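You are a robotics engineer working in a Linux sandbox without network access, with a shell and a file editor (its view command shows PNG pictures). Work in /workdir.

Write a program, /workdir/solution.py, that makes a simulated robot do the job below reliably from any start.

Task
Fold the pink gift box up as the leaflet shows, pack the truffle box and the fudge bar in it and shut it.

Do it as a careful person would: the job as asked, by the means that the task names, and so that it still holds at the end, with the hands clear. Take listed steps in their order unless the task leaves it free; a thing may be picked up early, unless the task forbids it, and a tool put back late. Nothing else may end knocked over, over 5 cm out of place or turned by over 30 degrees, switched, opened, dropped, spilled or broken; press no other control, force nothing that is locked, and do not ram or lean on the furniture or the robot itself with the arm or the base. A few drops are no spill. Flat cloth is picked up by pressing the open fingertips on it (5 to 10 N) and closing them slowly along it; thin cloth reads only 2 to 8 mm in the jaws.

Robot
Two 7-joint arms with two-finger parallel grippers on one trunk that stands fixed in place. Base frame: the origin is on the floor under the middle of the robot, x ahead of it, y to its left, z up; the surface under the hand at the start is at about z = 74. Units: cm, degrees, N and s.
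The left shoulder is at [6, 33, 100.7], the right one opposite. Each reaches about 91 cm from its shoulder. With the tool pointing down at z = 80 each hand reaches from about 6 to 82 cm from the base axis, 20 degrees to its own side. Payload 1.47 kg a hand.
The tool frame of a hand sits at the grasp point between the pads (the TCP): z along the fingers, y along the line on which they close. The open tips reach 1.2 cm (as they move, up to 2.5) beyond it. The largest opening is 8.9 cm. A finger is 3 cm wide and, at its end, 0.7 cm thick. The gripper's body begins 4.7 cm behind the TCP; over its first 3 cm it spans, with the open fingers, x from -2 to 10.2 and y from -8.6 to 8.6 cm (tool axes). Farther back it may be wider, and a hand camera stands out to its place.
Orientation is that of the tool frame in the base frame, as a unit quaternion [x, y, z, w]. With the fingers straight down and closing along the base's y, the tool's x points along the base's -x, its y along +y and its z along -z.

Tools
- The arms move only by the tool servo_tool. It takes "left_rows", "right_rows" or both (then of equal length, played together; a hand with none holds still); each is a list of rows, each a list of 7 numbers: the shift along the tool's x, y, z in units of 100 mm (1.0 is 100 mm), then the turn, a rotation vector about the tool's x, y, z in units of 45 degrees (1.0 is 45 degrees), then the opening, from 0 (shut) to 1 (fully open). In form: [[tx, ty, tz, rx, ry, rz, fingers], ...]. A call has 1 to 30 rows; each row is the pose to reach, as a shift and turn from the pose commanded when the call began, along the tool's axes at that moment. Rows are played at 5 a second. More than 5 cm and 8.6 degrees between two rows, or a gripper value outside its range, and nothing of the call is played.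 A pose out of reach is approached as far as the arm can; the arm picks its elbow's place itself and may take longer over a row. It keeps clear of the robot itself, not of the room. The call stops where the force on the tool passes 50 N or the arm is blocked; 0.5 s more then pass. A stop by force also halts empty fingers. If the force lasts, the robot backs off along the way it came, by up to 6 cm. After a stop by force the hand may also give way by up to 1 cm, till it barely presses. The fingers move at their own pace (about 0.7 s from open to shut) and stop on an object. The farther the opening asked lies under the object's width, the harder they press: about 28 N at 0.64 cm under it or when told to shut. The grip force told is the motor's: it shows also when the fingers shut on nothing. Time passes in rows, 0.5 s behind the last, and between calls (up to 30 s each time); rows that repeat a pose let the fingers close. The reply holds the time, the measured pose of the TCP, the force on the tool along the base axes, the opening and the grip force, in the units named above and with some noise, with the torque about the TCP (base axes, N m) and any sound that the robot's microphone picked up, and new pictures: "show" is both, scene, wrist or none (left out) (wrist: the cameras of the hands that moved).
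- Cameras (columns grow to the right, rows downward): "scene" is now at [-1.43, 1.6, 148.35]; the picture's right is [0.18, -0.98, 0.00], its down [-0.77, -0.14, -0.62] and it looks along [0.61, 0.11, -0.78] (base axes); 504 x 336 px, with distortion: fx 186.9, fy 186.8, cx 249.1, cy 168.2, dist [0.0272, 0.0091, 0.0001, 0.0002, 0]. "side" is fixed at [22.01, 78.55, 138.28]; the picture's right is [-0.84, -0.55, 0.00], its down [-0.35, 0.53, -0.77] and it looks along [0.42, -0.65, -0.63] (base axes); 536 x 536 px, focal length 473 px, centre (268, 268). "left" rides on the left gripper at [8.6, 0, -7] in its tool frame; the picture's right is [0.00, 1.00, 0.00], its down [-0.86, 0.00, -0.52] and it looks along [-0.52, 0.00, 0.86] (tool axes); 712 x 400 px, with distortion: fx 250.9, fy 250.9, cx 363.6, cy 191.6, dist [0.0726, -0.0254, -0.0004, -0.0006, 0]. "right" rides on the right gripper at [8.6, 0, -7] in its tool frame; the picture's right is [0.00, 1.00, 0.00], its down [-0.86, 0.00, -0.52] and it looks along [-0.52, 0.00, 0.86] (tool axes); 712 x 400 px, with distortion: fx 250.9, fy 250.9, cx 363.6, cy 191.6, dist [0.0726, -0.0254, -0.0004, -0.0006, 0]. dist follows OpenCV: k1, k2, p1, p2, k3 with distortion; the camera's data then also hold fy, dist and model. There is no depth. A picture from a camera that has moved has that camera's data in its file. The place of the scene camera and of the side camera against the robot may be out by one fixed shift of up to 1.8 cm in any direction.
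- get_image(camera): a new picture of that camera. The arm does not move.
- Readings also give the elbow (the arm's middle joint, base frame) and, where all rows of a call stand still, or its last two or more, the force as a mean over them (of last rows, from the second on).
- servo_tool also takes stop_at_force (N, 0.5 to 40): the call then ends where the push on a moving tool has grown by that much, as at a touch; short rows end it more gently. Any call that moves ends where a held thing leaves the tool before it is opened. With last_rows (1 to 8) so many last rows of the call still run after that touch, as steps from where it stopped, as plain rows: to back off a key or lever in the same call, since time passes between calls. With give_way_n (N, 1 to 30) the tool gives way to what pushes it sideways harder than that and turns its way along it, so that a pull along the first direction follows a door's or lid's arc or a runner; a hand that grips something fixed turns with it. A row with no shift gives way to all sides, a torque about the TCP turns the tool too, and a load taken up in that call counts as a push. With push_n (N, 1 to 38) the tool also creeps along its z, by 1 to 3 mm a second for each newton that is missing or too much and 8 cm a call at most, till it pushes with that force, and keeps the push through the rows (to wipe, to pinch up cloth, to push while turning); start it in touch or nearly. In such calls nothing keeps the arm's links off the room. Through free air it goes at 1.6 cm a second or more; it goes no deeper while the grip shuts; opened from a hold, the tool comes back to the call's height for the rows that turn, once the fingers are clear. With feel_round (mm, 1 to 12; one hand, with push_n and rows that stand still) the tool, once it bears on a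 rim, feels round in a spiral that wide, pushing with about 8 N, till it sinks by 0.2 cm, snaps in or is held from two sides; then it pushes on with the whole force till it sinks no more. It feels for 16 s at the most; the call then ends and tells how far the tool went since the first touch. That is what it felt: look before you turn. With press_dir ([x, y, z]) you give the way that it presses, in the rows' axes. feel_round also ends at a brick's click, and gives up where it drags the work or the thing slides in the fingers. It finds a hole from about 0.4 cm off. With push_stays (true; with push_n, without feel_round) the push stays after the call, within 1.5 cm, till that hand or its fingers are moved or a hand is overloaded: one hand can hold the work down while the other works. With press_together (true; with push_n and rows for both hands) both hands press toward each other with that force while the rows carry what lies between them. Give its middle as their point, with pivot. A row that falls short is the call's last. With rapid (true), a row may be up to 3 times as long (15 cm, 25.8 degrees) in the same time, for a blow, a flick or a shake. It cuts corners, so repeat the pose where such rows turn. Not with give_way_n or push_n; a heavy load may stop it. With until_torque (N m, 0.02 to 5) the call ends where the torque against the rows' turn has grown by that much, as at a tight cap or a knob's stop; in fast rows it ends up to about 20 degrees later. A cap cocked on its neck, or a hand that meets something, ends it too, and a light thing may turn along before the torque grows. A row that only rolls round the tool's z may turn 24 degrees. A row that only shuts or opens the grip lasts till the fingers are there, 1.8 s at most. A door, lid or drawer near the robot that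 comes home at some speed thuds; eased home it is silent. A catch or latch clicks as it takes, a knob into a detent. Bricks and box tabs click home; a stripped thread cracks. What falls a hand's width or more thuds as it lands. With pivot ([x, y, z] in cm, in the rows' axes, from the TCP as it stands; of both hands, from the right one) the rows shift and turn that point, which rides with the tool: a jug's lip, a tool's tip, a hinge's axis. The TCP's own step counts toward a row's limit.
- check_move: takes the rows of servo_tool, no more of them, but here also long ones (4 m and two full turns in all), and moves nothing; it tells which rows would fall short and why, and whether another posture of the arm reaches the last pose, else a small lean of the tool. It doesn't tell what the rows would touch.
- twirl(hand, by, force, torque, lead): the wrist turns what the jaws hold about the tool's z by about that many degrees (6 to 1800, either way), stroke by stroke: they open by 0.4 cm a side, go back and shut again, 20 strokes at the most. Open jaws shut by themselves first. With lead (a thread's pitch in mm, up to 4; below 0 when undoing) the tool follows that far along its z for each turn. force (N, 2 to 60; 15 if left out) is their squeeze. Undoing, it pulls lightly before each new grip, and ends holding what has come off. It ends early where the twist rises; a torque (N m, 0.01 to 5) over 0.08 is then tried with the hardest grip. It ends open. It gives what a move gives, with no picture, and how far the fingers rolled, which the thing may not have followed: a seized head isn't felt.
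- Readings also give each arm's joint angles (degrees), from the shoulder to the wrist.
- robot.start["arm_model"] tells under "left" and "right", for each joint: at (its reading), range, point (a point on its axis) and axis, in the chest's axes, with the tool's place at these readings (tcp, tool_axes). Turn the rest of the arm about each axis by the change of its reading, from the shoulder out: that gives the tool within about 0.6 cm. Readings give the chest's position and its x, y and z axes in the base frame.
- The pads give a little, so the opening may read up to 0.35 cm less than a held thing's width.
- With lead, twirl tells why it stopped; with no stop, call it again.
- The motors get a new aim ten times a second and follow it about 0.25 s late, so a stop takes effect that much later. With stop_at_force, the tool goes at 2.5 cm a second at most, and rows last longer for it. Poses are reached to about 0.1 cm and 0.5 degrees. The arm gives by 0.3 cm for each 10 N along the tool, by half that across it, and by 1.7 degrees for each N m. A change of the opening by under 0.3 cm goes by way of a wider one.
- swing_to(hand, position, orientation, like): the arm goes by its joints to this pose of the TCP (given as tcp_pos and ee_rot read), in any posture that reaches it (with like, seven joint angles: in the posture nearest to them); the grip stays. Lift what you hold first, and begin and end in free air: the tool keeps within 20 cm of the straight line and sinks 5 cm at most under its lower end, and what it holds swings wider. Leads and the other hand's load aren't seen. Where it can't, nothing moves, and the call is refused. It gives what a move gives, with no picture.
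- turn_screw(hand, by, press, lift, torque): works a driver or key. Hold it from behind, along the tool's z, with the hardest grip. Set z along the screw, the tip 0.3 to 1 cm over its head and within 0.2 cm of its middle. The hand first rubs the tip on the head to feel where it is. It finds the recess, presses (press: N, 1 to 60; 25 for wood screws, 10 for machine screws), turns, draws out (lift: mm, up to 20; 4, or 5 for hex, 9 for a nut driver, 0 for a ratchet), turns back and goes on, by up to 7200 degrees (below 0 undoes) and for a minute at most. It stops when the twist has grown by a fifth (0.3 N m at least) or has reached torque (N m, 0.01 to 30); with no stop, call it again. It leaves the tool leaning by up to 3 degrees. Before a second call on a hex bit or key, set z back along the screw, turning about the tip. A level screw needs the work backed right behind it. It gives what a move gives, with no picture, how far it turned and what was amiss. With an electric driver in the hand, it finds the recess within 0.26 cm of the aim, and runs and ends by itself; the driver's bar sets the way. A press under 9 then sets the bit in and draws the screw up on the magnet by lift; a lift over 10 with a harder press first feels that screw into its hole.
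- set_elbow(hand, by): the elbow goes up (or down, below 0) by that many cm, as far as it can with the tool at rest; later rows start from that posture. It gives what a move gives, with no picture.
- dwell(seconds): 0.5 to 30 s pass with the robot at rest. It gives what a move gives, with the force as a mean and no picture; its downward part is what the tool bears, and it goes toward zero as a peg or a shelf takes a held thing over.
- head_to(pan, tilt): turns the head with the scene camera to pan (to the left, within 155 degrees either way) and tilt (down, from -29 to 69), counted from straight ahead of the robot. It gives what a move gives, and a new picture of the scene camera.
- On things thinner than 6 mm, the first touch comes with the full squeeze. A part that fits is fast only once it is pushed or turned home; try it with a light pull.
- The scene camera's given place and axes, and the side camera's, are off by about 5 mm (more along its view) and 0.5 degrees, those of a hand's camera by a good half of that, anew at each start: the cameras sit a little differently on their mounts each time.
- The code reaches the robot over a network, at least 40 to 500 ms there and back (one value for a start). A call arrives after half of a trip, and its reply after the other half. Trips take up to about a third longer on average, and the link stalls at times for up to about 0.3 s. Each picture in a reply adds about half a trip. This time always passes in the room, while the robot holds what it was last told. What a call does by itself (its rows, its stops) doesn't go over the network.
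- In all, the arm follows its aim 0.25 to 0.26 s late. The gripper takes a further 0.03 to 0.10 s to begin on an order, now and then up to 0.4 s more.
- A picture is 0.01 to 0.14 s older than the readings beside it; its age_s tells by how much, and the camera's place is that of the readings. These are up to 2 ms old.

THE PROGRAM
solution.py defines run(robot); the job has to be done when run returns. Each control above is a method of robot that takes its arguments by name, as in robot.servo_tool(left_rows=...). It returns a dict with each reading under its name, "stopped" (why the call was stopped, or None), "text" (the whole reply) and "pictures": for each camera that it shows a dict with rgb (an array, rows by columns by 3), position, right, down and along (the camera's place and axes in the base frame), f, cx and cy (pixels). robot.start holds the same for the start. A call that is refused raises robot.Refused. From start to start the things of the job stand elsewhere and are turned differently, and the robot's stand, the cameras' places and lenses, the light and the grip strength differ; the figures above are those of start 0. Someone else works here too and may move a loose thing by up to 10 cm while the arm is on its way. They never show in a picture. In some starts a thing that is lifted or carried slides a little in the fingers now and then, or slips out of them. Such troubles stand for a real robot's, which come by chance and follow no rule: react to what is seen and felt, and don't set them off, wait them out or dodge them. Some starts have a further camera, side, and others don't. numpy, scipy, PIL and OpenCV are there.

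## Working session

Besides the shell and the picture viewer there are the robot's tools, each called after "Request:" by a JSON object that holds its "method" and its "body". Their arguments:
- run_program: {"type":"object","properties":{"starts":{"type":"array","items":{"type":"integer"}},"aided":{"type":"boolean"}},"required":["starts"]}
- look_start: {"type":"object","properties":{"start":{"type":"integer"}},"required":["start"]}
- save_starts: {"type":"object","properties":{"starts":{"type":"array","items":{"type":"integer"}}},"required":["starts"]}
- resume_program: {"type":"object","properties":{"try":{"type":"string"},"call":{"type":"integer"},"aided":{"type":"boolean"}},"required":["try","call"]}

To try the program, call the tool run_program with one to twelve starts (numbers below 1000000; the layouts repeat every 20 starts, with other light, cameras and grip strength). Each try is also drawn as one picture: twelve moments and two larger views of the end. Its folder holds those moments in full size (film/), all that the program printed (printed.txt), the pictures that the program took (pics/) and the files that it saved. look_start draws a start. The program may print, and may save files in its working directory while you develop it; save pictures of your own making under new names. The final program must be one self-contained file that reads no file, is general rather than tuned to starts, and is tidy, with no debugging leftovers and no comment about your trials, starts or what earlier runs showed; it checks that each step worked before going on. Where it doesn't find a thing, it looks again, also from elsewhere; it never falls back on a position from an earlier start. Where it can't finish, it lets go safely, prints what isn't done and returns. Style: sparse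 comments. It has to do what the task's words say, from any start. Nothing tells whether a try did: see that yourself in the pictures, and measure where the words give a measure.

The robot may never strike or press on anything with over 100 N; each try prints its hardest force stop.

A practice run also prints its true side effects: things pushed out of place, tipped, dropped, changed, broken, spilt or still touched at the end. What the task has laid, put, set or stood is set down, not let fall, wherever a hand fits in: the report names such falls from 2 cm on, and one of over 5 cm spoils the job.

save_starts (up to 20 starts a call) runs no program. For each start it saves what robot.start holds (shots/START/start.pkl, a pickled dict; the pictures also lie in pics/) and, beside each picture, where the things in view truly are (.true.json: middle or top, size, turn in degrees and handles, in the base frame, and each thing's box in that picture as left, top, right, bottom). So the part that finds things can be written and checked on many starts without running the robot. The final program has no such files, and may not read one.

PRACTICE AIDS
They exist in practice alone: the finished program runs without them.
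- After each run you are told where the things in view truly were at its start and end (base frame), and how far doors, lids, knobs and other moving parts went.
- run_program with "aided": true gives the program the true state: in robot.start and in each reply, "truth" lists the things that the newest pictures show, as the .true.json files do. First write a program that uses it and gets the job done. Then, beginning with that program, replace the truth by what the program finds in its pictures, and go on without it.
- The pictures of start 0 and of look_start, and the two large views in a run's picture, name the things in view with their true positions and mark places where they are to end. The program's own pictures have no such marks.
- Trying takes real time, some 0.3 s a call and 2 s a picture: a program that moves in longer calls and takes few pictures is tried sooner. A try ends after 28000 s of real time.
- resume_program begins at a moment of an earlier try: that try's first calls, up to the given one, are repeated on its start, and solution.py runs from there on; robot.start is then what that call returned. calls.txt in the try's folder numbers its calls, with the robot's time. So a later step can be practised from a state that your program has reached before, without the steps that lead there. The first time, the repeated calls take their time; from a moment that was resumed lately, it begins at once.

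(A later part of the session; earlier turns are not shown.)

View /workdir/pics/ends_070.png

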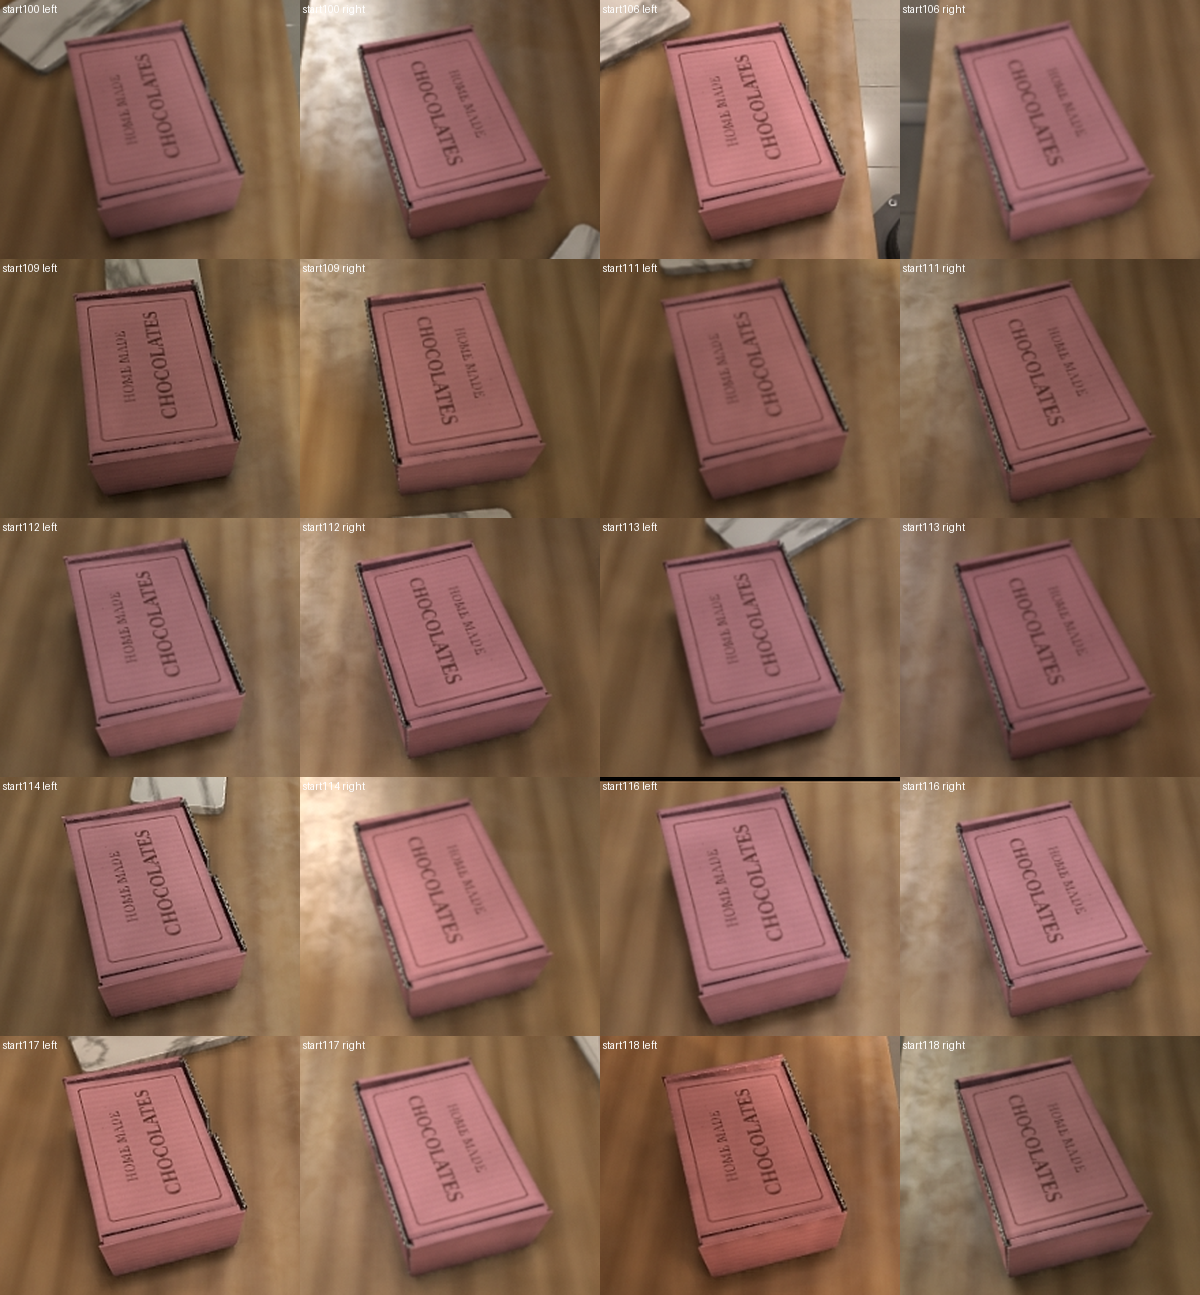

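Request:
{"method": "run_program", "body": {"starts": [121,122,123,124,125,127,128,130,135,139]}}

```text
start 121: the program ran to its end; ended at 846 s after 445 calls; force stops 0; side effects: none; picture: runs/071_start121/film.png
truly, at the start (base frame, cm): pink gift box middle [48.7, 17.8, 74.1], turned -156.0 degrees; truffle box middle [59.9, -24.4, 76.1], turned 92.0 degrees; pink gift box inside top [48.8, 17.5, 74.3], turned -156.0 degrees; fudge bar middle [48.9, -25.3, 76.1], turned 98.0 degrees; pink gift box right lid wing middle [45.5, -5.0, 74.1], turned to 0.0 degrees (shut 90.0, open 0.0); marble slab middle [54.4, -24.8, 74.6], turned 95.0 degrees; pink gift box right outer wall middle [35.9, 12.2, 74.1], turned to 0.0 degrees (shut 90.0, open 0.0); pink gift box front wall middle [44.7, 26.8, 74.1], turned to 0.0 degrees (shut 90.0, open 0.0); pink gift box right front ear middle [32.4, 21.3, 74.1], turned to -0.0 degrees (shut 90.0, open 0.0); pink gift box right wall top middle [32.7, 10.8, 74.1], turned to 0.0 degrees (shut 90.0, open 0.0); pink gift box back wall middle [52.6, 8.9, 74.1], turned to -0.0 degrees (shut 90.0, open 0.0); pink gift box right back ear middle [40.2, 3.6, 74.1], turned to 0.0 degrees (shut 90.0, open 0.0); pink gift box right inner wall middle [29.5, 9.4, 74.1], turned to 0.0 degrees (shut 90.0, open 0.0); pink gift box tuck flap middle [60.2, -8.5, 74.1], turned to -0.0 degrees (shut 90.0, open 0.0); pink gift box left outer wall middle [61.5, 23.5, 74.1], turned to 0.0 degrees (shut 90.0, open 0.0); pink gift box lid middle [56.5, 0.0, 74.1], turned to 0.0 degrees (shut 90.0, open 0.0)
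truly, at the end (base frame, cm): pink gift box middle [52.2, 13.2, 74.1], turned -74.0 degrees; truffle box middle [51.5, 16.4, 75.2], turned -164.0 degrees; pink gift box inside top [52.6, 13.3, 74.3], turned -74.0 degrees; fudge bar middle [53.4, 10.2, 75.2], turned 16.0 degrees; pink gift box left wall top middle [49.4, 23.3, 80.5], turned to 80.2 degrees (shut 90.0, open 0.0); pink gift box right wall top middle [55.1, 3.0, 80.5], turned to 81.8 degrees (shut 90.0, open 0.0); pink gift box right front ear middle [51.2, 2.0, 77.5], turned to 89.7 degrees (shut 90.0, open 0.0); pink gift box left outer wall middle [49.3, 23.6, 77.3], turned to 89.6 degrees (shut 90.0, open 0.0); pink gift box left back ear middle [52.9, 24.3, 77.1], turned to 89.6 degrees (shut 90.0, open 0.0); pink gift box left lid wing middle [49.6, 22.5, 77.9], turned to 89.0 degrees (shut 90.0, open 0.0); pink gift box left inner wall middle [49.5, 22.9, 77.5], turned to 99.0 degrees (shut 90.0, open 0.0); pink gift box right outer wall middle [55.1, 2.7, 77.3], turned to 89.6 degrees (shut 90.0, open 0.0); pink gift box left front ear middle [45.5, 22.2, 77.5], turned to 89.6 degrees (shut 90.0, open 0.0); pink gift box right lid wing middle [54.8, 3.8, 77.9], turned to 89.0 degrees (shut 90.0, open 0.0); marble slab middle [54.4, -24.8, 74.6], turned 95.0 degrees; pink gift box right inner wall middle [55.0, 3.4, 77.4], turned to 97.5 degrees (shut 90.0, open 0.0)
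truly, parts that move: pink gift box right lid wing turns from 90 (shut) to 0 (open) degrees: 0 at the start, -0.1 to 89 on the way, 89 at the end; pink gift box right outer wall turns from 90 (shut) to 0 (open) degrees: 0 at the start, 0 to 91 on the way, 89.6 at the end; pink gift box front wall turns from 90 (shut) to 0 (open) degrees: 0 at the start, -0.2 to 155.4 on the way, 84.2 at the end; pink gift box right front ear turns from 90 (shut) to 0 (open) degrees: -0 at the start, -58 to 164 on the way, 89.7 at the end; pink gift box right wall top turns from 90 (shut) to 0 (open) degrees: 0 at the start, -0.1 to 97.8 on the way, 81.8 at the end; pink gift box back wall turns from 90 (shut) to 0 (open) degrees: -0 at the start, -0.1 to 136.1 on the way, 90.8 at the end; pink gift box right back ear turns from 90 (shut) to 0 (open) degrees: 0 at the start, -2 to 140.3 on the way, 89.6 at the end; pink gift box right inner wall turns from 90 (shut) to 0 (open) degrees: 0 at the start, 0 to 109.5 on the way, 97.5 at the end
shutting the lid: it did not work
The box is folded, packed and shut.

start 122: the program ran to its end; ended at 799 s after 371 calls; force stops 0; side effects: none; picture: runs/071_start122/film.png
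truly, at the start (base frame, cm): pink gift box middle [56.8, 12.0, 74.1], turned -63.0 degrees; truffle box middle [45.5, -19.5, 76.1], turned 175.0 degrees; pink gift box inside top [57.1, 12.1, 74.3], turned -63.0 degrees; fudge bar middle [45.1, -30.5, 76.1], turned -178.0 degrees; pink gift box front wall middle [48.0, 7.6, 74.1], turned to 0.0 degrees (shut 90.0, open 0.0); pink gift box left front ear middle [42.1, 19.6, 74.1], turned to -0.0 degrees (shut 90.0, open 0.0); marble slab middle [45.3, -25.0, 74.6], turned 178.0 degrees; pink gift box left outer wall middle [50.5, 24.5, 74.1], turned to 0.0 degrees (shut 90.0, open 0.0); pink gift box left wall top middle [48.9, 27.6, 74.1], turned to 0.0 degrees (shut 90.0, open 0.0); pink gift box right front ear middle [54.2, -4.4, 74.1], turned to -0.0 degrees (shut 90.0, open 0.0); pink gift box left inner wall middle [47.3, 30.6, 74.1], turned to 0.0 degrees (shut 90.0, open 0.0); pink gift box back wall middle [65.5, 16.4, 74.1], turned to -0.0 degrees (shut 90.0, open 0.0); pink gift box right outer wall middle [63.1, -0.5, 74.1], turned to 0.0 degrees (shut 90.0, open 0.0); pink gift box left back ear middle [59.3, 28.4, 74.1], turned to 0.0 degrees (shut 90.0, open 0.0); pink gift box right wall top middle [64.6, -3.7, 74.1], turned to 0.0 degrees (shut 90.0, open 0.0); pink gift box right back ear middle [71.5, 4.3, 74.1], turned to 0.0 degrees (shut 90.0, open 0.0)
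truly, at the end (base frame, cm): pink gift box middle [51.3, 13.3, 74.1], turned -75.0 degrees; truffle box middle [51.1, 16.5, 75.2], turned 15.0 degrees; pink gift box inside top [51.7, 13.4, 74.3], turned -75.0 degrees; fudge bar middle [52.5, 10.2, 75.2], turned -165.0 degrees; pink gift box left wall top middle [48.5, 23.5, 80.5], turned to 79.7 degrees (shut 90.0, open 0.0); pink gift box right wall top middle [54.1, 3.2, 80.5], turned to 83.4 degrees (shut 90.0, open 0.0); pink gift box right front ear middle [50.4, 2.2, 77.3], turned to 89.6 degrees (shut 90.0, open 0.0); pink gift box left outer wall middle [48.4, 23.8, 77.3], turned to 89.6 degrees (shut 90.0, open 0.0); pink gift box left back ear middle [52.0, 24.4, 77.1], turned to 89.6 degrees (shut 90.0, open 0.0); pink gift box left lid wing middle [48.7, 22.7, 77.9], turned to 89.0 degrees (shut 90.0, open 0.0); pink gift box left inner wall middle [48.6, 23.1, 77.5], turned to 99.6 degrees (shut 90.0, open 0.0); marble slab middle [45.3, -25.0, 74.6], turned 178.0 degrees; pink gift box right outer wall middle [54.2, 2.8, 77.3], turned to 89.6 degrees (shut 90.0, open 0.0); pink gift box left front ear middle [44.8, 22.4, 77.3], turned to 89.6 degrees (shut 90.0, open 0.0); pink gift box right lid wing middle [53.8, 3.9, 77.9], turned to 89.0 degrees (shut 90.0, open 0.0); pink gift box right inner wall middle [54.0, 3.5, 77.4], turned to 95.9 degrees (shut 90.0, open 0.0)
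truly, parts that move: pink gift box front wall turns from 90 (shut) to 0 (open) degrees: 0 at the start, 0 to 156.9 on the way, 87 at the end; pink gift box left front ear turns from 90 (shut) to 0 (open) degrees: -0 at the start, -63.2 to 166.3 on the way, 89.6 at the end; pink gift box left outer wall turns from 90 (shut) to 0 (open) degrees: 0 at the start, -0.6 to 90.5 on the way, 89.6 at the end; pink gift box left wall top turns from 90 (shut) to 0 (open) degrees: 0 at the start, -0.2 to 91 on the way, 79.7 at the end; pink gift box right front ear turns from 90 (shut) to 0 (open) degrees: -0 at the start, -63.2 to 164.9 on the way, 89.6 at the end; pink gift box left inner wall turns from 90 (shut) to 0 (open) degrees: 0 at the start, 0 to 109.2 on the way, 99.6 at the end; pink gift box back wall turns from 90 (shut) to 0 (open) degrees: -0 at the start, -0 to 136.4 on the way, 91.1 at the end; pink gift box right outer wall turns from 90 (shut) to 0 (open) degrees: 0 at the start, 0 to 90.7 on the way, 89.6 at the end
packing the truffle box: a finger came down on something by the truffle box
The box is folded, packed and shut.

start 123: the program ran to its end; ended at 815 s after 359 calls; force stops 0; side effects: none; picture: runs/071_start123/film.png
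truly, at the start (base frame, cm): pink gift box middle [54.6, 8.3, 74.1], turned -74.0 degrees; truffle box middle [62.2, -25.9, 76.1], turned -57.0 degrees; pink gift box inside top [55.0, 8.4, 74.3], turned -74.0 degrees; fudge bar middle [71.0, -19.3, 76.1], turned -50.0 degrees; pink gift box right front ear middle [49.0, -7.3, 74.1], turned to -0.0 degrees (shut 90.0, open 0.0); pink gift box left front ear middle [41.6, 18.6, 74.1], turned to -0.0 degrees (shut 90.0, open 0.0); pink gift box front wall middle [45.2, 5.6, 74.1], turned to 0.0 degrees (shut 90.0, open 0.0); pink gift box right inner wall middle [60.3, -11.8, 74.1], turned to 0.0 degrees (shut 90.0, open 0.0); pink gift box right wall top middle [59.4, -8.5, 74.1], turned to 0.0 degrees (shut 90.0, open 0.0); pink gift box left outer wall middle [50.8, 21.8, 74.1], turned to 0.0 degrees (shut 90.0, open 0.0); marble slab middle [66.6, -22.6, 74.6], turned -53.0 degrees; pink gift box left wall top middle [49.9, 25.1, 74.1], turned to 0.0 degrees (shut 90.0, open 0.0); pink gift box right outer wall middle [58.4, -5.2, 74.1], turned to 0.0 degrees (shut 90.0, open 0.0); pink gift box left inner wall middle [48.9, 28.4, 74.1], turned to 0.0 degrees (shut 90.0, open 0.0); pink gift box left back ear middle [60.3, 23.9, 74.1], turned to 0.0 degrees (shut 90.0, open 0.0); pink gift box back wall middle [64.1, 11.0, 74.1], turned to -0.0 degrees (shut 90.0, open 0.0)
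truly, at the end (base frame, cm): pink gift box middle [51.4, 13.0, 74.1], turned -75.0 degrees; truffle box middle [50.9, 15.9, 75.2], turned 15.0 degrees; pink gift box inside top [51.8, 13.1, 74.3], turned -75.0 degrees; fudge bar middle [52.5, 9.8, 75.2], turned 15.0 degrees; pink gift box left wall top middle [48.7, 23.1, 80.5], turned to 80.2 degrees (shut 90.0, open 0.0); pink gift box right wall top middle [54.1, 2.8, 80.5], turned to 83.0 degrees (shut 90.0, open 0.0); pink gift box right front ear middle [50.5, 1.8, 77.3], turned to 89.6 degrees (shut 90.0, open 0.0); pink gift box left outer wall middle [48.6, 23.5, 77.3], turned to 89.6 degrees (shut 90.0, open 0.0); pink gift box left back ear middle [52.2, 24.0, 77.1], turned to 89.6 degrees (shut 90.0, open 0.0); pink gift box left lid wing middle [48.9, 22.4, 77.9], turned to 89.0 degrees (shut 90.0, open 0.0); pink gift box left inner wall middle [48.8, 22.8, 77.5], turned to 99.0 degrees (shut 90.0, open 0.0); pink gift box right outer wall middle [54.2, 2.5, 77.3], turned to 89.6 degrees (shut 90.0, open 0.0); pink gift box left front ear middle [45.1, 22.2, 77.3], turned to 89.6 degrees (shut 90.0, open 0.0); pink gift box right lid wing middle [53.9, 3.5, 77.9], turned to 89.0 degrees (shut 90.0, open 0.0); pink gift box right inner wall middle [54.0, 3.2, 77.4], turned to 96.3 degrees (shut 90.0, open 0.0); pink gift box right back ear middle [57.6, 3.7, 77.1], turned to 89.6 degrees (shut 90.0, open 0.0)
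truly, parts that move: pink gift box right front ear turns from 90 (shut) to 0 (open) degrees: -0 at the start, -50.3 to 165.6 on the way, 89.6 at the end; pink gift box left front ear turns from 90 (shut) to 0 (open) degrees: -0 at the start, -50.3 to 165.6 on the way, 89.6 at the end; pink gift box front wall turns from 90 (shut) to 0 (open) degrees: 0 at the start, 0 to 153.1 on the way, 87.7 at the end; pink gift box right inner wall turns from 90 (shut) to 0 (open) degrees: 0 at the start, 0 to 109.8 on the way, 96.3 at the end; pink gift box right wall top turns from 90 (shut) to 0 (open) degrees: 0 at the start, 0 to 98.8 on the way, 83 at the end; pink gift box left outer wall turns from 90 (shut) to 0 (open) degrees: 0 at the start, -1.3 to 90.6 on the way, 89.6 at the end; pink gift box left wall top turns from 90 (shut) to 0 (open) degrees: 0 at the start, -0.2 to 91.9 on the way, 80.2 at the end; pink gift box right outer wall turns from 90 (shut) to 0 (open) degrees: 0 at the start, 0 to 90.6 on the way, 89.6 at the end
The box is folded, packed and shut.

start 124: the program ran to its end; ended at 710 s after 346 calls; force stops 0; side effects: none; picture: runs/071_start124/film.png
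truly, at the start (base frame, cm): pink gift box middle [52.1, 18.2, 74.1], turned -63.0 degrees; truffle box middle [64.8, -26.9, 76.1], turned -4.0 degrees; pink gift box inside top [52.4, 18.4, 74.3], turned -63.0 degrees; fudge bar middle [65.0, -15.9, 76.1], turned 3.0 degrees; pink gift box back wall middle [60.9, 22.6, 74.1], turned to -0.0 degrees (shut 90.0, open 0.0); pink gift box front wall middle [43.3, 13.8, 74.1], turned to 0.0 degrees (shut 90.0, open 0.0); pink gift box left outer wall middle [45.8, 30.7, 74.1], turned to 0.0 degrees (shut 90.0, open 0.0); pink gift box right outer wall middle [58.3, 5.7, 74.1], turned to 0.0 degrees (shut 90.0, open 0.0); pink gift box left back ear middle [54.7, 34.6, 74.1], turned to 0.0 degrees (shut 90.0, open 0.0); pink gift box left front ear middle [37.4, 26.0, 74.1], turned to -0.0 degrees (shut 90.0, open 0.0); pink gift box right back ear middle [66.8, 10.5, 74.1], turned to 0.0 degrees (shut 90.0, open 0.0); pink gift box left wall top middle [44.3, 33.9, 74.1], turned to 0.0 degrees (shut 90.0, open 0.0); pink gift box right front ear middle [49.5, 1.8, 74.1], turned to -0.0 degrees (shut 90.0, open 0.0); pink gift box right wall top middle [59.9, 2.6, 74.1], turned to 0.0 degrees (shut 90.0, open 0.0); pink gift box lid middle [69.5, 26.9, 74.1], turned to 0.0 degrees (shut 90.0, open 0.0); pink gift box left inner wall middle [42.7, 36.9, 74.1], turned to 0.0 degrees (shut 90.0, open 0.0)
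truly, at the end (base frame, cm): pink gift box middle [51.5, 13.6, 74.1], turned -74.0 degrees; truffle box middle [50.9, 16.9, 75.2], turned 18.0 degrees; pink gift box inside top [51.9, 13.7, 74.3], turned -74.0 degrees; pink gift box left wall top middle [48.5, 23.7, 80.5], turned to 79.4 degrees (shut 90.0, open 0.0); pink gift box right wall top middle [54.4, 3.5, 80.5], turned to 80.8 degrees (shut 90.0, open 0.0); pink gift box left outer wall middle [48.4, 24.0, 77.3], turned to 89.7 degrees (shut 90.0, open 0.0); pink gift box left back ear middle [52.0, 24.7, 77.1], turned to 89.6 degrees (shut 90.0, open 0.0); pink gift box left lid wing middle [48.7, 22.9, 77.9], turned to 89.0 degrees (shut 90.0, open 0.0); pink gift box left inner wall middle [48.6, 23.3, 77.5], turned to 99.9 degrees (shut 90.0, open 0.0); pink gift box right outer wall middle [54.5, 3.2, 77.3], turned to 89.6 degrees (shut 90.0, open 0.0); pink gift box left front ear middle [44.9, 22.6, 77.3], turned to 89.6 degrees (shut 90.0, open 0.0); pink gift box right lid wing middle [54.2, 4.3, 77.9], turned to 89.0 degrees (shut 90.0, open 0.0); pink gift box right inner wall middle [54.3, 3.9, 77.5], turned to 98.5 degrees (shut 90.0, open 0.0); pink gift box right back ear middle [57.9, 4.5, 77.1], turned to 89.6 degrees (shut 90.0, open 0.0); marble slab middle [64.9, -21.4, 74.6], turned -1.0 degrees; pink gift box lid middle [51.5, 13.6, 80.2], turned to 90.9 degrees (shut 90.0, open 0.0)
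truly, parts that move: pink gift box back wall turns from 90 (shut) to 0 (open) degrees: -0 at the start, -0 to 136.6 on the way, 91.2 at the end; pink gift box front wall turns from 90 (shut) to 0 (open) degrees: 0 at the start, 0 to 156.9 on the way, 87.6 at the end; pink gift box left outer wall turns from 90 (shut) to 0 (open) degrees: 0 at the start, -1.7 to 90.7 on the way, 89.7 at the end; pink gift box right outer wall turns from 90 (shut) to 0 (open) degrees: 0 at the start, 0 to 90.4 on the way, 89.6 at the end; pink gift box left back ear turns from 90 (shut) to 0 (open) degrees: 0 at the start, -2.5 to 139.1 on the way, 89.6 at the end; pink gift box left front ear turns from 90 (shut) to 0 (open) degrees: -0 at the start, -63.4 to 164.6 on the way, 89.6 at the end; pink gift box right back ear turns from 90 (shut) to 0 (open) degrees: 0 at the start, -2.5 to 134.3 on the way, 89.6 at the end; pink gift box left wall top turns from 90 (shut) to 0 (open) degrees: 0 at the start, -0.3 to 91.7 on the way, 79.4 at the end
The box is folded, packed and shut.

start 125: the program ran to its end; ended at 692 s after 344 calls; force stops 0; side effects: none; picture: runs/071_start125/film.png
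truly, at the start (base frame, cm): pink gift box middle [58.2, 23.1, 74.1], turned -92.0 degrees; truffle box middle [50.2, -12.4, 76.1], turned 165.0 degrees; pink gift box inside top [58.6, 23.1, 74.3], turned -92.0 degrees; fudge bar middle [48.0, -23.2, 76.1], turned 172.0 degrees; marble slab middle [49.1, -17.8, 74.6], turned 168.0 degrees; pink gift box front wall middle [48.4, 23.5, 74.1], turned to 0.0 degrees (shut 90.0, open 0.0); pink gift box left front ear middle [49.0, 36.9, 74.1], turned to -0.0 degrees (shut 90.0, open 0.0); pink gift box left outer wall middle [58.7, 37.1, 74.1], turned to 0.0 degrees (shut 90.0, open 0.0); pink gift box left wall top middle [58.8, 40.6, 74.1], turned to 0.0 degrees (shut 90.0, open 0.0); pink gift box right front ear middle [48.1, 10.0, 74.1], turned to -0.0 degrees (shut 90.0, open 0.0); pink gift box right inner wall middle [57.5, 2.2, 74.1], turned to 0.0 degrees (shut 90.0, open 0.0); pink gift box left inner wall middle [58.9, 44.0, 74.1], turned to 0.0 degrees (shut 90.0, open 0.0); pink gift box right wall top middle [57.6, 5.7, 74.1], turned to 0.0 degrees (shut 90.0, open 0.0); pink gift box right outer wall middle [57.7, 9.1, 74.1], turned to 0.0 degrees (shut 90.0, open 0.0); pink gift box back wall middle [68.0, 22.8, 74.1], turned to -0.0 degrees (shut 90.0, open 0.0); pink gift box left back ear middle [68.3, 36.3, 74.1], turned to 0.0 degrees (shut 90.0, open 0.0)
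truly, at the end (base frame, cm): pink gift box middle [51.1, 13.3, 74.1], turned -75.0 degrees; truffle box middle [51.2, 16.8, 75.2], turned 13.0 degrees; pink gift box inside top [51.5, 13.4, 74.3], turned -75.0 degrees; fudge bar middle [52.2, 10.6, 75.2], turned 15.0 degrees; marble slab middle [49.1, -17.8, 74.6], turned 168.0 degrees; pink gift box left wall top middle [48.4, 23.4, 80.5], turned to 80.9 degrees (shut 90.0, open 0.0); pink gift box right wall top middle [53.8, 3.1, 80.5], turned to 80.8 degrees (shut 90.0, open 0.0); pink gift box right front ear middle [50.1, 2.1, 77.3], turned to 89.6 degrees (shut 90.0, open 0.0); pink gift box left outer wall middle [48.3, 23.8, 77.3], turned to 89.6 degrees (shut 90.0, open 0.0); pink gift box left back ear middle [51.9, 24.4, 77.1], turned to 89.6 degrees (shut 90.0, open 0.0); pink gift box left lid wing middle [48.6, 22.7, 77.9], turned to 89.0 degrees (shut 90.0, open 0.0); pink gift box left inner wall middle [48.5, 23.1, 77.5], turned to 98.3 degrees (shut 90.0, open 0.0); pink gift box right outer wall middle [53.9, 2.8, 77.3], turned to 89.6 degrees (shut 90.0, open 0.0); pink gift box right lid wing middle [53.6, 3.8, 77.9], turned to 89.0 degrees (shut 90.0, open 0.0); pink gift box right inner wall middle [53.7, 3.5, 77.5], turned to 98.4 degrees (shut 90.0, open 0.0); pink gift box left front ear middle [44.8, 22.5, 77.3], turned to 89.6 degrees (shut 90.0, open 0.0)
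truly, parts that move: pink gift box front wall turns from 90 (shut) to 0 (open) degrees: 0 at the start, 0 to 158.4 on the way, 87.4 at the end; pink gift box left front ear turns from 90 (shut) to 0 (open) degrees: -0 at the start, -68.4 to 170.7 on the way, 89.6 at the end; pink gift box left outer wall turns from 90 (shut) to 0 (open) degrees: 0 at the start, -1.5 to 90.4 on the way, 89.6 at the end; pink gift box left wall top turns from 90 (shut) to 0 (open) degrees: 0 at the start, -0.5 to 91.5 on the way, 80.9 at the end; pink gift box right front ear turns from 90 (shut) to 0 (open) degrees: -0 at the start, -68.4 to 166.4 on the way, 89.6 at the end; pink gift box right inner wall turns from 90 (shut) to 0 (open) degrees: 0 at the start, 0 to 109.4 on the way, 98.4 at the end; pink gift box left inner wall turns from 90 (shut) to 0 (open) degrees: 0 at the start, -0.4 to 109.2 on the way, 98.3 at the end; pink gift box right wall top turns from 90 (shut) to 0 (open) degrees: 0 at the start, -0.3 to 97.9 on the way, 80.8 at the end
The box is folded, packed and shut.

start 127: the program ran to its end; ended at 708 s after 376 calls; force stops 0; side effects: none; picture: runs/071_start127/film.png
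truly, at the start (base frame, cm): pink gift box middle [48.2, 17.1, 74.1], turned -87.0 degrees; truffle box middle [61.8, -11.3, 76.1], turned 131.0 degrees; pink gift box inside top [48.6, 17.1, 74.3], turned -87.0 degrees; fudge bar middle [54.0, -19.1, 76.1], turned 138.0 degrees; pink gift box left outer wall middle [47.4, 31.1, 74.1], turned to 0.0 degrees (shut 90.0, open 0.0); pink gift box left wall top middle [47.2, 34.6, 74.1], turned to 0.0 degrees (shut 90.0, open 0.0); pink gift box left front ear middle [37.8, 30.0, 74.1], turned to -0.0 degrees (shut 90.0, open 0.0); pink gift box left inner wall middle [47.0, 38.0, 74.1], turned to 0.0 degrees (shut 90.0, open 0.0); pink gift box left back ear middle [57.1, 31.2, 74.1], turned to 0.0 degrees (shut 90.0, open 0.0); pink gift box front wall middle [38.5, 16.5, 74.1], turned to 0.0 degrees (shut 90.0, open 0.0); pink gift box back wall middle [58.0, 17.7, 74.1], turned to -0.0 degrees (shut 90.0, open 0.0); pink gift box left lid wing middle [67.1, 30.3, 74.1], turned to 0.0 degrees (shut 90.0, open 0.0); pink gift box right inner wall middle [49.5, -3.8, 74.1], turned to 0.0 degrees (shut 90.0, open 0.0); pink gift box right front ear middle [39.4, 3.1, 74.1], turned to -0.0 degrees (shut 90.0, open 0.0); pink gift box right wall top middle [49.3, -0.3, 74.1], turned to 0.0 degrees (shut 90.0, open 0.0); pink gift box lid middle [67.6, 18.3, 74.1], turned to 0.0 degrees (shut 90.0, open 0.0)
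truly, at the end (base frame, cm): pink gift box middle [52.3, 14.8, 74.1], turned -75.0 degrees; truffle box middle [51.9, 17.9, 75.2], turned -165.0 degrees; pink gift box inside top [52.7, 14.9, 74.3], turned -75.0 degrees; fudge bar middle [53.7, 11.7, 75.2], turned 15.0 degrees; pink gift box left wall top middle [49.6, 25.0, 80.5], turned to 80.0 degrees (shut 90.0, open 0.0); pink gift box right wall top middle [55.1, 4.7, 80.5], turned to 81.8 degrees (shut 90.0, open 0.0); marble slab middle [57.9, -15.2, 74.6], turned 135.0 degrees; pink gift box right front ear middle [51.4, 3.7, 77.3], turned to 89.6 degrees (shut 90.0, open 0.0); pink gift box left outer wall middle [49.5, 25.3, 77.3], turned to 89.6 degrees (shut 90.0, open 0.0); pink gift box left back ear middle [53.1, 25.9, 77.1], turned to 89.6 degrees (shut 90.0, open 0.0); pink gift box left lid wing middle [49.8, 24.2, 77.9], turned to 89.0 degrees (shut 90.0, open 0.0); pink gift box left inner wall middle [49.7, 24.6, 77.5], turned to 99.2 degrees (shut 90.0, open 0.0); pink gift box right outer wall middle [55.2, 4.4, 77.3], turned to 89.6 degrees (shut 90.0, open 0.0); pink gift box right lid wing middle [54.8, 5.4, 77.9], turned to 89.0 degrees (shut 90.0, open 0.0); pink gift box left front ear middle [45.9, 24.0, 77.3], turned to 89.6 degrees (shut 90.0, open 0.0); pink gift box right inner wall middle [55.0, 5.0, 77.4], turned to 97.5 degrees (shut 90.0, open 0.0)
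truly, parts that move: pink gift box left outer wall turns from 90 (shut) to 0 (open) degrees: 0 at the start, -0.6 to 90.4 on the way, 89.6 at the end; pink gift box left wall top turns from 90 (shut) to 0 (open) degrees: 0 at the start, -0.2 to 91.3 on the way, 80 at the end; pink gift box left front ear turns from 90 (shut) to 0 (open) degrees: -0 at the start, -69 to 164.1 on the way, 89.6 at the end; pink gift box left inner wall turns from 90 (shut) to 0 (open) degrees: 0 at the start, 0 to 109.4 on the way, 99.2 at the end; pink gift box left back ear turns from 90 (shut) to 0 (open) degrees: 0 at the start, -2.2 to 135.3 on the way, 89.6 at the end; pink gift box front wall turns from 90 (shut) to 0 (open) degrees: 0 at the start, 0 to 158.4 on the way, 87.6 at the end; pink gift box back wall turns from 90 (shut) to 0 (open) degrees: -0 at the start, -0 to 136.3 on the way, 91.2 at the end; pink gift box left lid wing turns from 90 (shut) to 0 (open) degrees: 0 at the start, -0.3 to 89 on the way, 89 at the end
The box is folded, packed and shut.

start 128: the program ran to its end; ended at 735 s after 428 calls; force stops 2, the hardest at 50 N; side effects: gift truffles was dropped, not set down; truffle box was let fall 7 cm into its place; picture: runs/071_start128/film.png
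truly, at the start (base frame, cm): pink gift box middle [43.6, 17.1, 74.1], turned -126.0 degrees; truffle box middle [53.4, -16.3, 76.1], turned 90.0 degrees; pink gift box inside top [43.9, 16.9, 74.3], turned -126.0 degrees; fudge bar middle [42.4, -16.9, 76.1], turned 96.0 degrees; marble slab middle [47.9, -16.6, 74.6], turned 93.0 degrees; pink gift box right lid wing middle [52.2, -4.2, 74.1], turned to 0.0 degrees (shut 90.0, open 0.0); pink gift box right back ear middle [43.4, 0.5, 74.1], turned to 0.0 degrees (shut 90.0, open 0.0); pink gift box right inner wall middle [31.2, 0.3, 74.1], turned to 0.0 degrees (shut 90.0, open 0.0); pink gift box right wall top middle [33.2, 3.1, 74.1], turned to 0.0 degrees (shut 90.0, open 0.0); pink gift box right outer wall middle [35.3, 5.9, 74.1], turned to 0.0 degrees (shut 90.0, open 0.0); pink gift box front wall middle [35.7, 22.9, 74.1], turned to 0.0 degrees (shut 90.0, open 0.0); pink gift box lid middle [59.3, 5.6, 74.1], turned to 0.0 degrees (shut 90.0, open 0.0); pink gift box left front ear middle [43.8, 33.7, 74.1], turned to -0.0 degrees (shut 90.0, open 0.0); pink gift box back wall middle [51.5, 11.3, 74.1], turned to -0.0 degrees (shut 90.0, open 0.0); pink gift box left outer wall middle [51.9, 28.4, 74.1], turned to 0.0 degrees (shut 90.0, open 0.0); pink gift box tuck flap middle [66.7, 0.1, 74.1], turned to -0.0 degrees (shut 90.0, open 0.0)
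truly, at the end (base frame, cm): pink gift box middle [46.8, 21.0, 74.1], turned -74.0 degrees; truffle box middle [49.9, -2.1, 74.9], turned 105.0 degrees; pink gift box inside top [47.1, 21.1, 74.3], turned -74.0 degrees; fudge bar middle [42.4, -16.9, 76.1], turned 96.0 degrees; pink gift box left front ear middle [40.2, 30.1, 77.3], turned to 89.6 degrees (shut 90.0, open 0.0); pink gift box left wall top middle [43.9, 31.1, 80.5], turned to 79.5 degrees (shut 90.0, open 0.0); pink gift box left inner wall middle [44.0, 30.8, 77.5], turned to 99.7 degrees (shut 90.0, open 0.0); pink gift box left outer wall middle [43.8, 31.5, 77.3], turned to 89.6 degrees (shut 90.0, open 0.0); pink gift box left back ear middle [47.5, 32.2, 77.2], turned to 89.6 degrees (shut 90.0, open 0.0); pink gift box front wall middle [40.2, 19.2, 77.3], turned to 87.3 degrees (shut 90.0, open 0.0); pink gift box left lid wing middle [50.2, 34.5, 87.1], turned to -0.5 degrees (shut 90.0, open 0.0); pink gift box back wall middle [53.2, 22.9, 77.3], turned to 88.7 degrees (shut 90.0, open 0.0); pink gift box lid middle [53.5, 22.9, 86.9], turned to -0.2 degrees (shut 90.0, open 0.0); pink gift box right inner wall middle [49.5, 11.3, 77.5], turned to 98.6 degrees (shut 90.0, open 0.0); pink gift box right front ear middle [46.0, 9.9, 77.3], turned to 89.6 degrees (shut 90.0, open 0.0); pink gift box right wall top middle [49.6, 10.9, 80.5], turned to 80.7 degrees (shut 90.0, open 0.0)
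truly, parts that move: pink gift box right lid wing turns from 90 (shut) to 0 (open) degrees: 0 at the start, 0 to 0.4 on the way, 0.3 at the end; pink gift box right back ear turns from 90 (shut) to 0 (open) degrees: 0 at the start, -2 to 133.8 on the way, 89.6 at the end; pink gift box right inner wall turns from 90 (shut) to 0 (open) degrees: 0 at the start, 0 to 109.2 on the way, 98.6 at the end; pink gift box right wall top turns from 90 (shut) to 0 (open) degrees: 0 at the start, 0 to 98.8 on the way, 80.7 at the end; pink gift box right outer wall turns from 90 (shut) to 0 (open) degrees: 0 at the start, 0 to 90.7 on the way, 89.6 at the end; pink gift box front wall turns from 90 (shut) to 0 (open) degrees: 0 at the start, 0 to 158.8 on the way, 87.3 at the end; pink gift box lid turns from 90 (shut) to 0 (open) degrees: 0 at the start, -0.2 to 7.5 on the way, -0.2 at the end; pink gift box left front ear turns from 90 (shut) to 0 (open) degrees: -0 at the start, -69.9 to 164.7 on the way, 89.6 at the end
rolling the left wall in: the left hand was held up
packing the truffle box: the right hand was held up
packing the truffle box: the right hand was held up
packing the truffle box: the right hand was held up
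packing the truffle box: the right hand could not be drawn back
Not done: packing the truffle box, packing the fudge bar, shutting the lid

start 130: the program ran to its end; ended at 798 s after 352 calls; force stops 0; side effects: none; picture: runs/071_start130/film.png
truly, at the start (base frame, cm): pink gift box middle [53.9, 19.5, 74.1], turned -84.0 degrees; truffle box middle [61.2, -20.2, 76.1], turned 81.0 degrees; pink gift box inside top [54.3, 19.6, 74.3], turned -84.0 degrees; fudge bar middle [50.2, -19.0, 76.1], turned 87.0 degrees; pink gift box left front ear middle [42.8, 31.9, 74.1], turned to -0.0 degrees (shut 90.0, open 0.0); pink gift box front wall middle [44.1, 18.5, 74.1], turned to 0.0 degrees (shut 90.0, open 0.0); pink gift box left outer wall middle [52.4, 33.4, 74.1], turned to 0.0 degrees (shut 90.0, open 0.0); pink gift box left wall top middle [52.0, 36.9, 74.1], turned to 0.0 degrees (shut 90.0, open 0.0); pink gift box left inner wall middle [51.6, 40.3, 74.1], turned to 0.0 degrees (shut 90.0, open 0.0); pink gift box left back ear middle [62.0, 33.9, 74.1], turned to 0.0 degrees (shut 90.0, open 0.0); pink gift box back wall middle [63.6, 20.6, 74.1], turned to -0.0 degrees (shut 90.0, open 0.0); pink gift box right front ear middle [45.7, 5.1, 74.1], turned to -0.0 degrees (shut 90.0, open 0.0); pink gift box right outer wall middle [55.3, 5.6, 74.1], turned to 0.0 degrees (shut 90.0, open 0.0); pink gift box right wall top middle [55.7, 2.1, 74.1], turned to 0.0 degrees (shut 90.0, open 0.0); pink gift box right back ear middle [64.9, 7.1, 74.1], turned to 0.0 degrees (shut 90.0, open 0.0); pink gift box left lid wing middle [72.1, 33.6, 74.1], turned to 0.0 degrees (shut 90.0, open 0.0)
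truly, at the end (base frame, cm): pink gift box middle [51.6, 13.0, 74.1], turned -74.0 degrees; truffle box middle [50.7, 16.1, 75.2], turned 16.0 degrees; pink gift box inside top [52.0, 13.1, 74.3], turned -74.0 degrees; pink gift box left wall top middle [48.6, 23.1, 80.5], turned to 80.3 degrees (shut 90.0, open 0.0); pink gift box right wall top middle [54.5, 2.9, 80.5], turned to 83.9 degrees (shut 90.0, open 0.0); marble slab middle [55.7, -19.6, 74.6], turned 84.0 degrees; pink gift box right front ear middle [50.9, 1.8, 77.3], turned to 89.6 degrees (shut 90.0, open 0.0); pink gift box left outer wall middle [48.5, 23.4, 77.3], turned to 89.6 degrees (shut 90.0, open 0.0); pink gift box left back ear middle [52.1, 24.0, 77.1], turned to 89.6 degrees (shut 90.0, open 0.0); pink gift box left lid wing middle [48.8, 22.3, 77.9], turned to 89.0 degrees (shut 90.0, open 0.0); pink gift box left inner wall middle [48.7, 22.7, 77.5], turned to 98.9 degrees (shut 90.0, open 0.0); pink gift box right outer wall middle [54.6, 2.5, 77.3], turned to 89.6 degrees (shut 90.0, open 0.0); pink gift box left front ear middle [45.0, 22.0, 77.3], turned to 89.6 degrees (shut 90.0, open 0.0); pink gift box right lid wing middle [54.2, 3.6, 77.9], turned to 89.0 degrees (shut 90.0, open 0.0); pink gift box right inner wall middle [54.4, 3.2, 77.4], turned to 95.4 degrees (shut 90.0, open 0.0); pink gift box right back ear middle [58.0, 3.9, 77.1], turned to 89.6 degrees (shut 90.0, open 0.0)
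truly, parts that move: pink gift box left front ear turns from 90 (shut) to 0 (open) degrees: -0 at the start, -62.5 to 167.2 on the way, 89.6 at the end; pink gift box front wall turns from 90 (shut) to 0 (open) degrees: 0 at the start, 0 to 156.8 on the way, 87.4 at the end; pink gift box left outer wall turns from 90 (shut) to 0 (open) degrees: 0 at the start, -0.9 to 90.4 on the way, 89.6 at the end; pink gift box left wall top turns from 90 (shut) to 0 (open) degrees: 0 at the start, -0.3 to 92.2 on the way, 80.3 at the end; pink gift box left inner wall turns from 90 (shut) to 0 (open) degrees: 0 at the start, 0 to 110 on the way, 98.9 at the end; pink gift box left back ear turns from 90 (shut) to 0 (open) degrees: 0 at the start, -2.6 to 137.3 on the way, 89.6 at the end; pink gift box back wall turns from 90 (shut) to 0 (open) degrees: -0 at the start, -0 to 136.8 on the way, 91.2 at the end; pink gift box right front ear turns from 90 (shut) to 0 (open) degrees: -0 at the start, -62.5 to 165.6 on the way, 89.6 at the end
The box is folded, packed and shut.

start 135: the program ran to its end; ended at 701 s after 362 calls; force stops 0; side effects: none; picture: runs/071_start135/film.png
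truly, at the start (base frame, cm): pink gift box middle [47.9, 7.0, 74.1], turned -73.0 degrees; truffle box middle [63.1, -40.0, 76.1], turned 32.0 degrees; pink gift box inside top [48.2, 7.1, 74.3], turned -73.0 degrees; fudge bar middle [56.7, -31.0, 76.1], turned 39.0 degrees; marble slab middle [59.9, -35.5, 74.6], turned 36.0 degrees; pink gift box left outer wall middle [43.8, 20.4, 74.1], turned to 0.0 degrees (shut 90.0, open 0.0); pink gift box front wall middle [38.5, 4.2, 74.1], turned to 0.0 degrees (shut 90.0, open 0.0); pink gift box left front ear middle [34.7, 17.2, 74.1], turned to -0.0 degrees (shut 90.0, open 0.0); pink gift box back wall middle [57.3, 9.8, 74.1], turned to -0.0 degrees (shut 90.0, open 0.0); pink gift box left wall top middle [42.8, 23.8, 74.1], turned to 0.0 degrees (shut 90.0, open 0.0); pink gift box left back ear middle [53.3, 22.7, 74.1], turned to 0.0 degrees (shut 90.0, open 0.0); pink gift box left inner wall middle [41.9, 27.1, 74.1], turned to 0.0 degrees (shut 90.0, open 0.0); pink gift box right outer wall middle [51.9, -6.4, 74.1], turned to 0.0 degrees (shut 90.0, open 0.0); pink gift box right inner wall middle [53.8, -13.0, 74.1], turned to 0.0 degrees (shut 90.0, open 0.0); pink gift box right front ear middle [42.4, -8.7, 74.1], turned to -0.0 degrees (shut 90.0, open 0.0); pink gift box right back ear middle [61.0, -3.1, 74.1], turned to 0.0 degrees (shut 90.0, open 0.0)
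truly, at the end (base frame, cm): pink gift box middle [50.9, 13.2, 74.1], turned -75.0 degrees; truffle box middle [50.4, 16.5, 75.2], turned 15.0 degrees; pink gift box inside top [51.3, 13.3, 74.3], turned -75.0 degrees; fudge bar middle [51.9, 10.5, 75.2], turned -164.0 degrees; pink gift box left wall top middle [48.2, 23.4, 80.4], turned to 92.1 degrees (shut 90.0, open 0.0); pink gift box right wall top middle [53.7, 3.1, 80.4], turned to 92.4 degrees (shut 90.0, open 0.0); pink gift box left outer wall middle [48.1, 23.7, 77.3], turned to 89.6 degrees (shut 90.0, open 0.0); pink gift box left back ear middle [51.7, 24.3, 77.1], turned to 89.6 degrees (shut 90.0, open 0.0); pink gift box left lid wing middle [48.3, 22.6, 77.9], turned to 89.0 degrees (shut 90.0, open 0.0); pink gift box left inner wall middle [48.3, 23.0, 77.3], turned to 87.2 degrees (shut 90.0, open 0.0); pink gift box right outer wall middle [53.8, 2.8, 77.3], turned to 89.6 degrees (shut 90.0, open 0.0); pink gift box left front ear middle [44.5, 22.4, 77.3], turned to 89.6 degrees (shut 90.0, open 0.0); pink gift box right lid wing middle [53.4, 3.8, 77.9], turned to 88.9 degrees (shut 90.0, open 0.0); pink gift box right inner wall middle [53.6, 3.4, 77.3], turned to 87.0 degrees (shut 90.0, open 0.0); pink gift box lid middle [51.0, 13.2, 80.2], turned to 90.8 degrees (shut 90.0, open 0.0); pink gift box front wall middle [44.4, 11.5, 77.3], turned to 87.7 degrees (shut 90.0, open 0.0)
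truly, parts that move: pink gift box left outer wall turns from 90 (shut) to 0 (open) degrees: 0 at the start, -0.8 to 90.6 on the way, 89.6 at the end; pink gift box front wall turns from 90 (shut) to 0 (open) degrees: 0 at the start, 0 to 158.2 on the way, 87.7 at the end; pink gift box left front ear turns from 90 (shut) to 0 (open) degrees: -0 at the start, -66.9 to 167.2 on the way, 89.6 at the end; pink gift box back wall turns from 90 (shut) to 0 (open) degrees: -0 at the start, -0.1 to 136.5 on the way, 91.2 at the end; pink gift box left wall top turns from 90 (shut) to 0 (open) degrees: 0 at the start, -0.2 to 92.4 on the way, 92.1 at the end; pink gift box left back ear turns from 90 (shut) to 0 (open) degrees: 0 at the start, -2.4 to 138.6 on the way, 89.6 at the end; pink gift box left inner wall turns from 90 (shut) to 0 (open) degrees: 0 at the start, 0 to 109.6 on the way, 87.2 at the end; pink gift box right outer wall turns from 90 (shut) to 0 (open) degrees: 0 at the start, -0.1 to 90.4 on the way, 89.6 at the end
The box is folded, packed and shut.

start 139: the program ran to its end; ended at 688 s after 363 calls; force stops 0; side effects: none; picture: runs/071_start139/film.png
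truly, at the start (base frame, cm): pink gift box middle [52.3, 14.4, 74.1], turned -114.0 degrees; truffle box middle [46.0, -23.3, 76.1], turned -86.0 degrees; pink gift box inside top [52.7, 14.3, 74.3], turned -114.0 degrees; fudge bar middle [56.9, -21.9, 76.1], turned -79.0 degrees; marble slab middle [51.5, -22.6, 74.6], turned -83.0 degrees; pink gift box right inner wall middle [43.9, -4.8, 74.1], turned to 0.0 degrees (shut 90.0, open 0.0); pink gift box right wall top middle [45.3, -1.6, 74.1], turned to 0.0 degrees (shut 90.0, open 0.0); pink gift box front wall middle [43.4, 18.3, 74.1], turned to 0.0 degrees (shut 90.0, open 0.0); pink gift box left front ear middle [48.8, 30.6, 74.1], turned to -0.0 degrees (shut 90.0, open 0.0); pink gift box right outer wall middle [46.7, 1.6, 74.1], turned to 0.0 degrees (shut 90.0, open 0.0); pink gift box left outer wall middle [57.9, 27.2, 74.1], turned to 0.0 degrees (shut 90.0, open 0.0); pink gift box right back ear middle [55.8, -1.8, 74.1], turned to 0.0 degrees (shut 90.0, open 0.0); pink gift box left wall top middle [59.3, 30.4, 74.1], turned to 0.0 degrees (shut 90.0, open 0.0); pink gift box left inner wall middle [60.7, 33.6, 74.1], turned to 0.0 degrees (shut 90.0, open 0.0); pink gift box right front ear middle [38.1, 5.9, 74.1], turned to -0.0 degrees (shut 90.0, open 0.0); pink gift box back wall middle [61.3, 10.5, 74.1], turned to -0.0 degrees (shut 90.0, open 0.0)
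truly, at the end (base frame, cm): pink gift box middle [51.6, 13.3, 74.1], turned -76.0 degrees; truffle box middle [51.0, 16.4, 75.2], turned 13.0 degrees; pink gift box inside top [52.0, 13.4, 74.3], turned -76.0 degrees; fudge bar middle [52.2, 10.3, 75.2], turned 14.0 degrees; pink gift box left wall top middle [49.1, 23.5, 80.4], turned to 92.1 degrees (shut 90.0, open 0.0); pink gift box right wall top middle [54.1, 3.1, 80.4], turned to 92.5 degrees (shut 90.0, open 0.0); pink gift box right front ear middle [50.4, 2.2, 77.3], turned to 89.6 degrees (shut 90.0, open 0.0); marble slab middle [51.5, -22.6, 74.6], turned -83.0 degrees; pink gift box left outer wall middle [49.1, 23.9, 77.3], turned to 89.6 degrees (shut 90.0, open 0.0); pink gift box left back ear middle [52.6, 24.4, 77.1], turned to 89.6 degrees (shut 90.0, open 0.0); pink gift box left lid wing middle [49.3, 22.8, 77.9], turned to 89.0 degrees (shut 90.0, open 0.0); pink gift box left inner wall middle [49.2, 23.2, 77.3], turned to 87.3 degrees (shut 90.0, open 0.0); pink gift box right outer wall middle [54.2, 2.8, 77.3], turned to 89.6 degrees (shut 90.0, open 0.0); pink gift box right lid wing middle [53.9, 3.8, 77.9], turned to 89.0 degrees (shut 90.0, open 0.0); pink gift box left front ear middle [45.4, 22.6, 77.3], turned to 89.6 degrees (shut 90.0, open 0.0); pink gift box right inner wall middle [54.0, 3.5, 77.3], turned to 86.9 degrees (shut 90.0, open 0.0)
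truly, parts that move: pink gift box right inner wall turns from 90 (shut) to 0 (open) degrees: 0 at the start, 0 to 109.3 on the way, 86.9 at the end; pink gift box right wall top turns from 90 (shut) to 0 (open) degrees: 0 at the start, 0 to 98.9 on the way, 92.5 at the end; pink gift box front wall turns from 90 (shut) to 0 (open) degrees: 0 at the start, 0 to 158.4 on the way, 87.3 at the end; pink gift box left front ear turns from 90 (shut) to 0 (open) degrees: -0 at the start, -68.9 to 163.7 on the way, 89.6 at the end; pink gift box right outer wall turns from 90 (shut) to 0 (open) degrees: 0 at the start, 0 to 90.8 on the way, 89.6 at the end; pink gift box left outer wall turns from 90 (shut) to 0 (open) degrees: 0 at the start, -1 to 90.4 on the way, 89.6 at the end; pink gift box right back ear turns from 90 (shut) to 0 (open) degrees: 0 at the start, -2.4 to 135.7 on the way, 89.6 at the end; pink gift box left wall top turns from 90 (shut) to 0 (open) degrees: 0 at the start, -0.2 to 92.4 on the way, 92.1 at the end
The box is folded, packed and shut.
```

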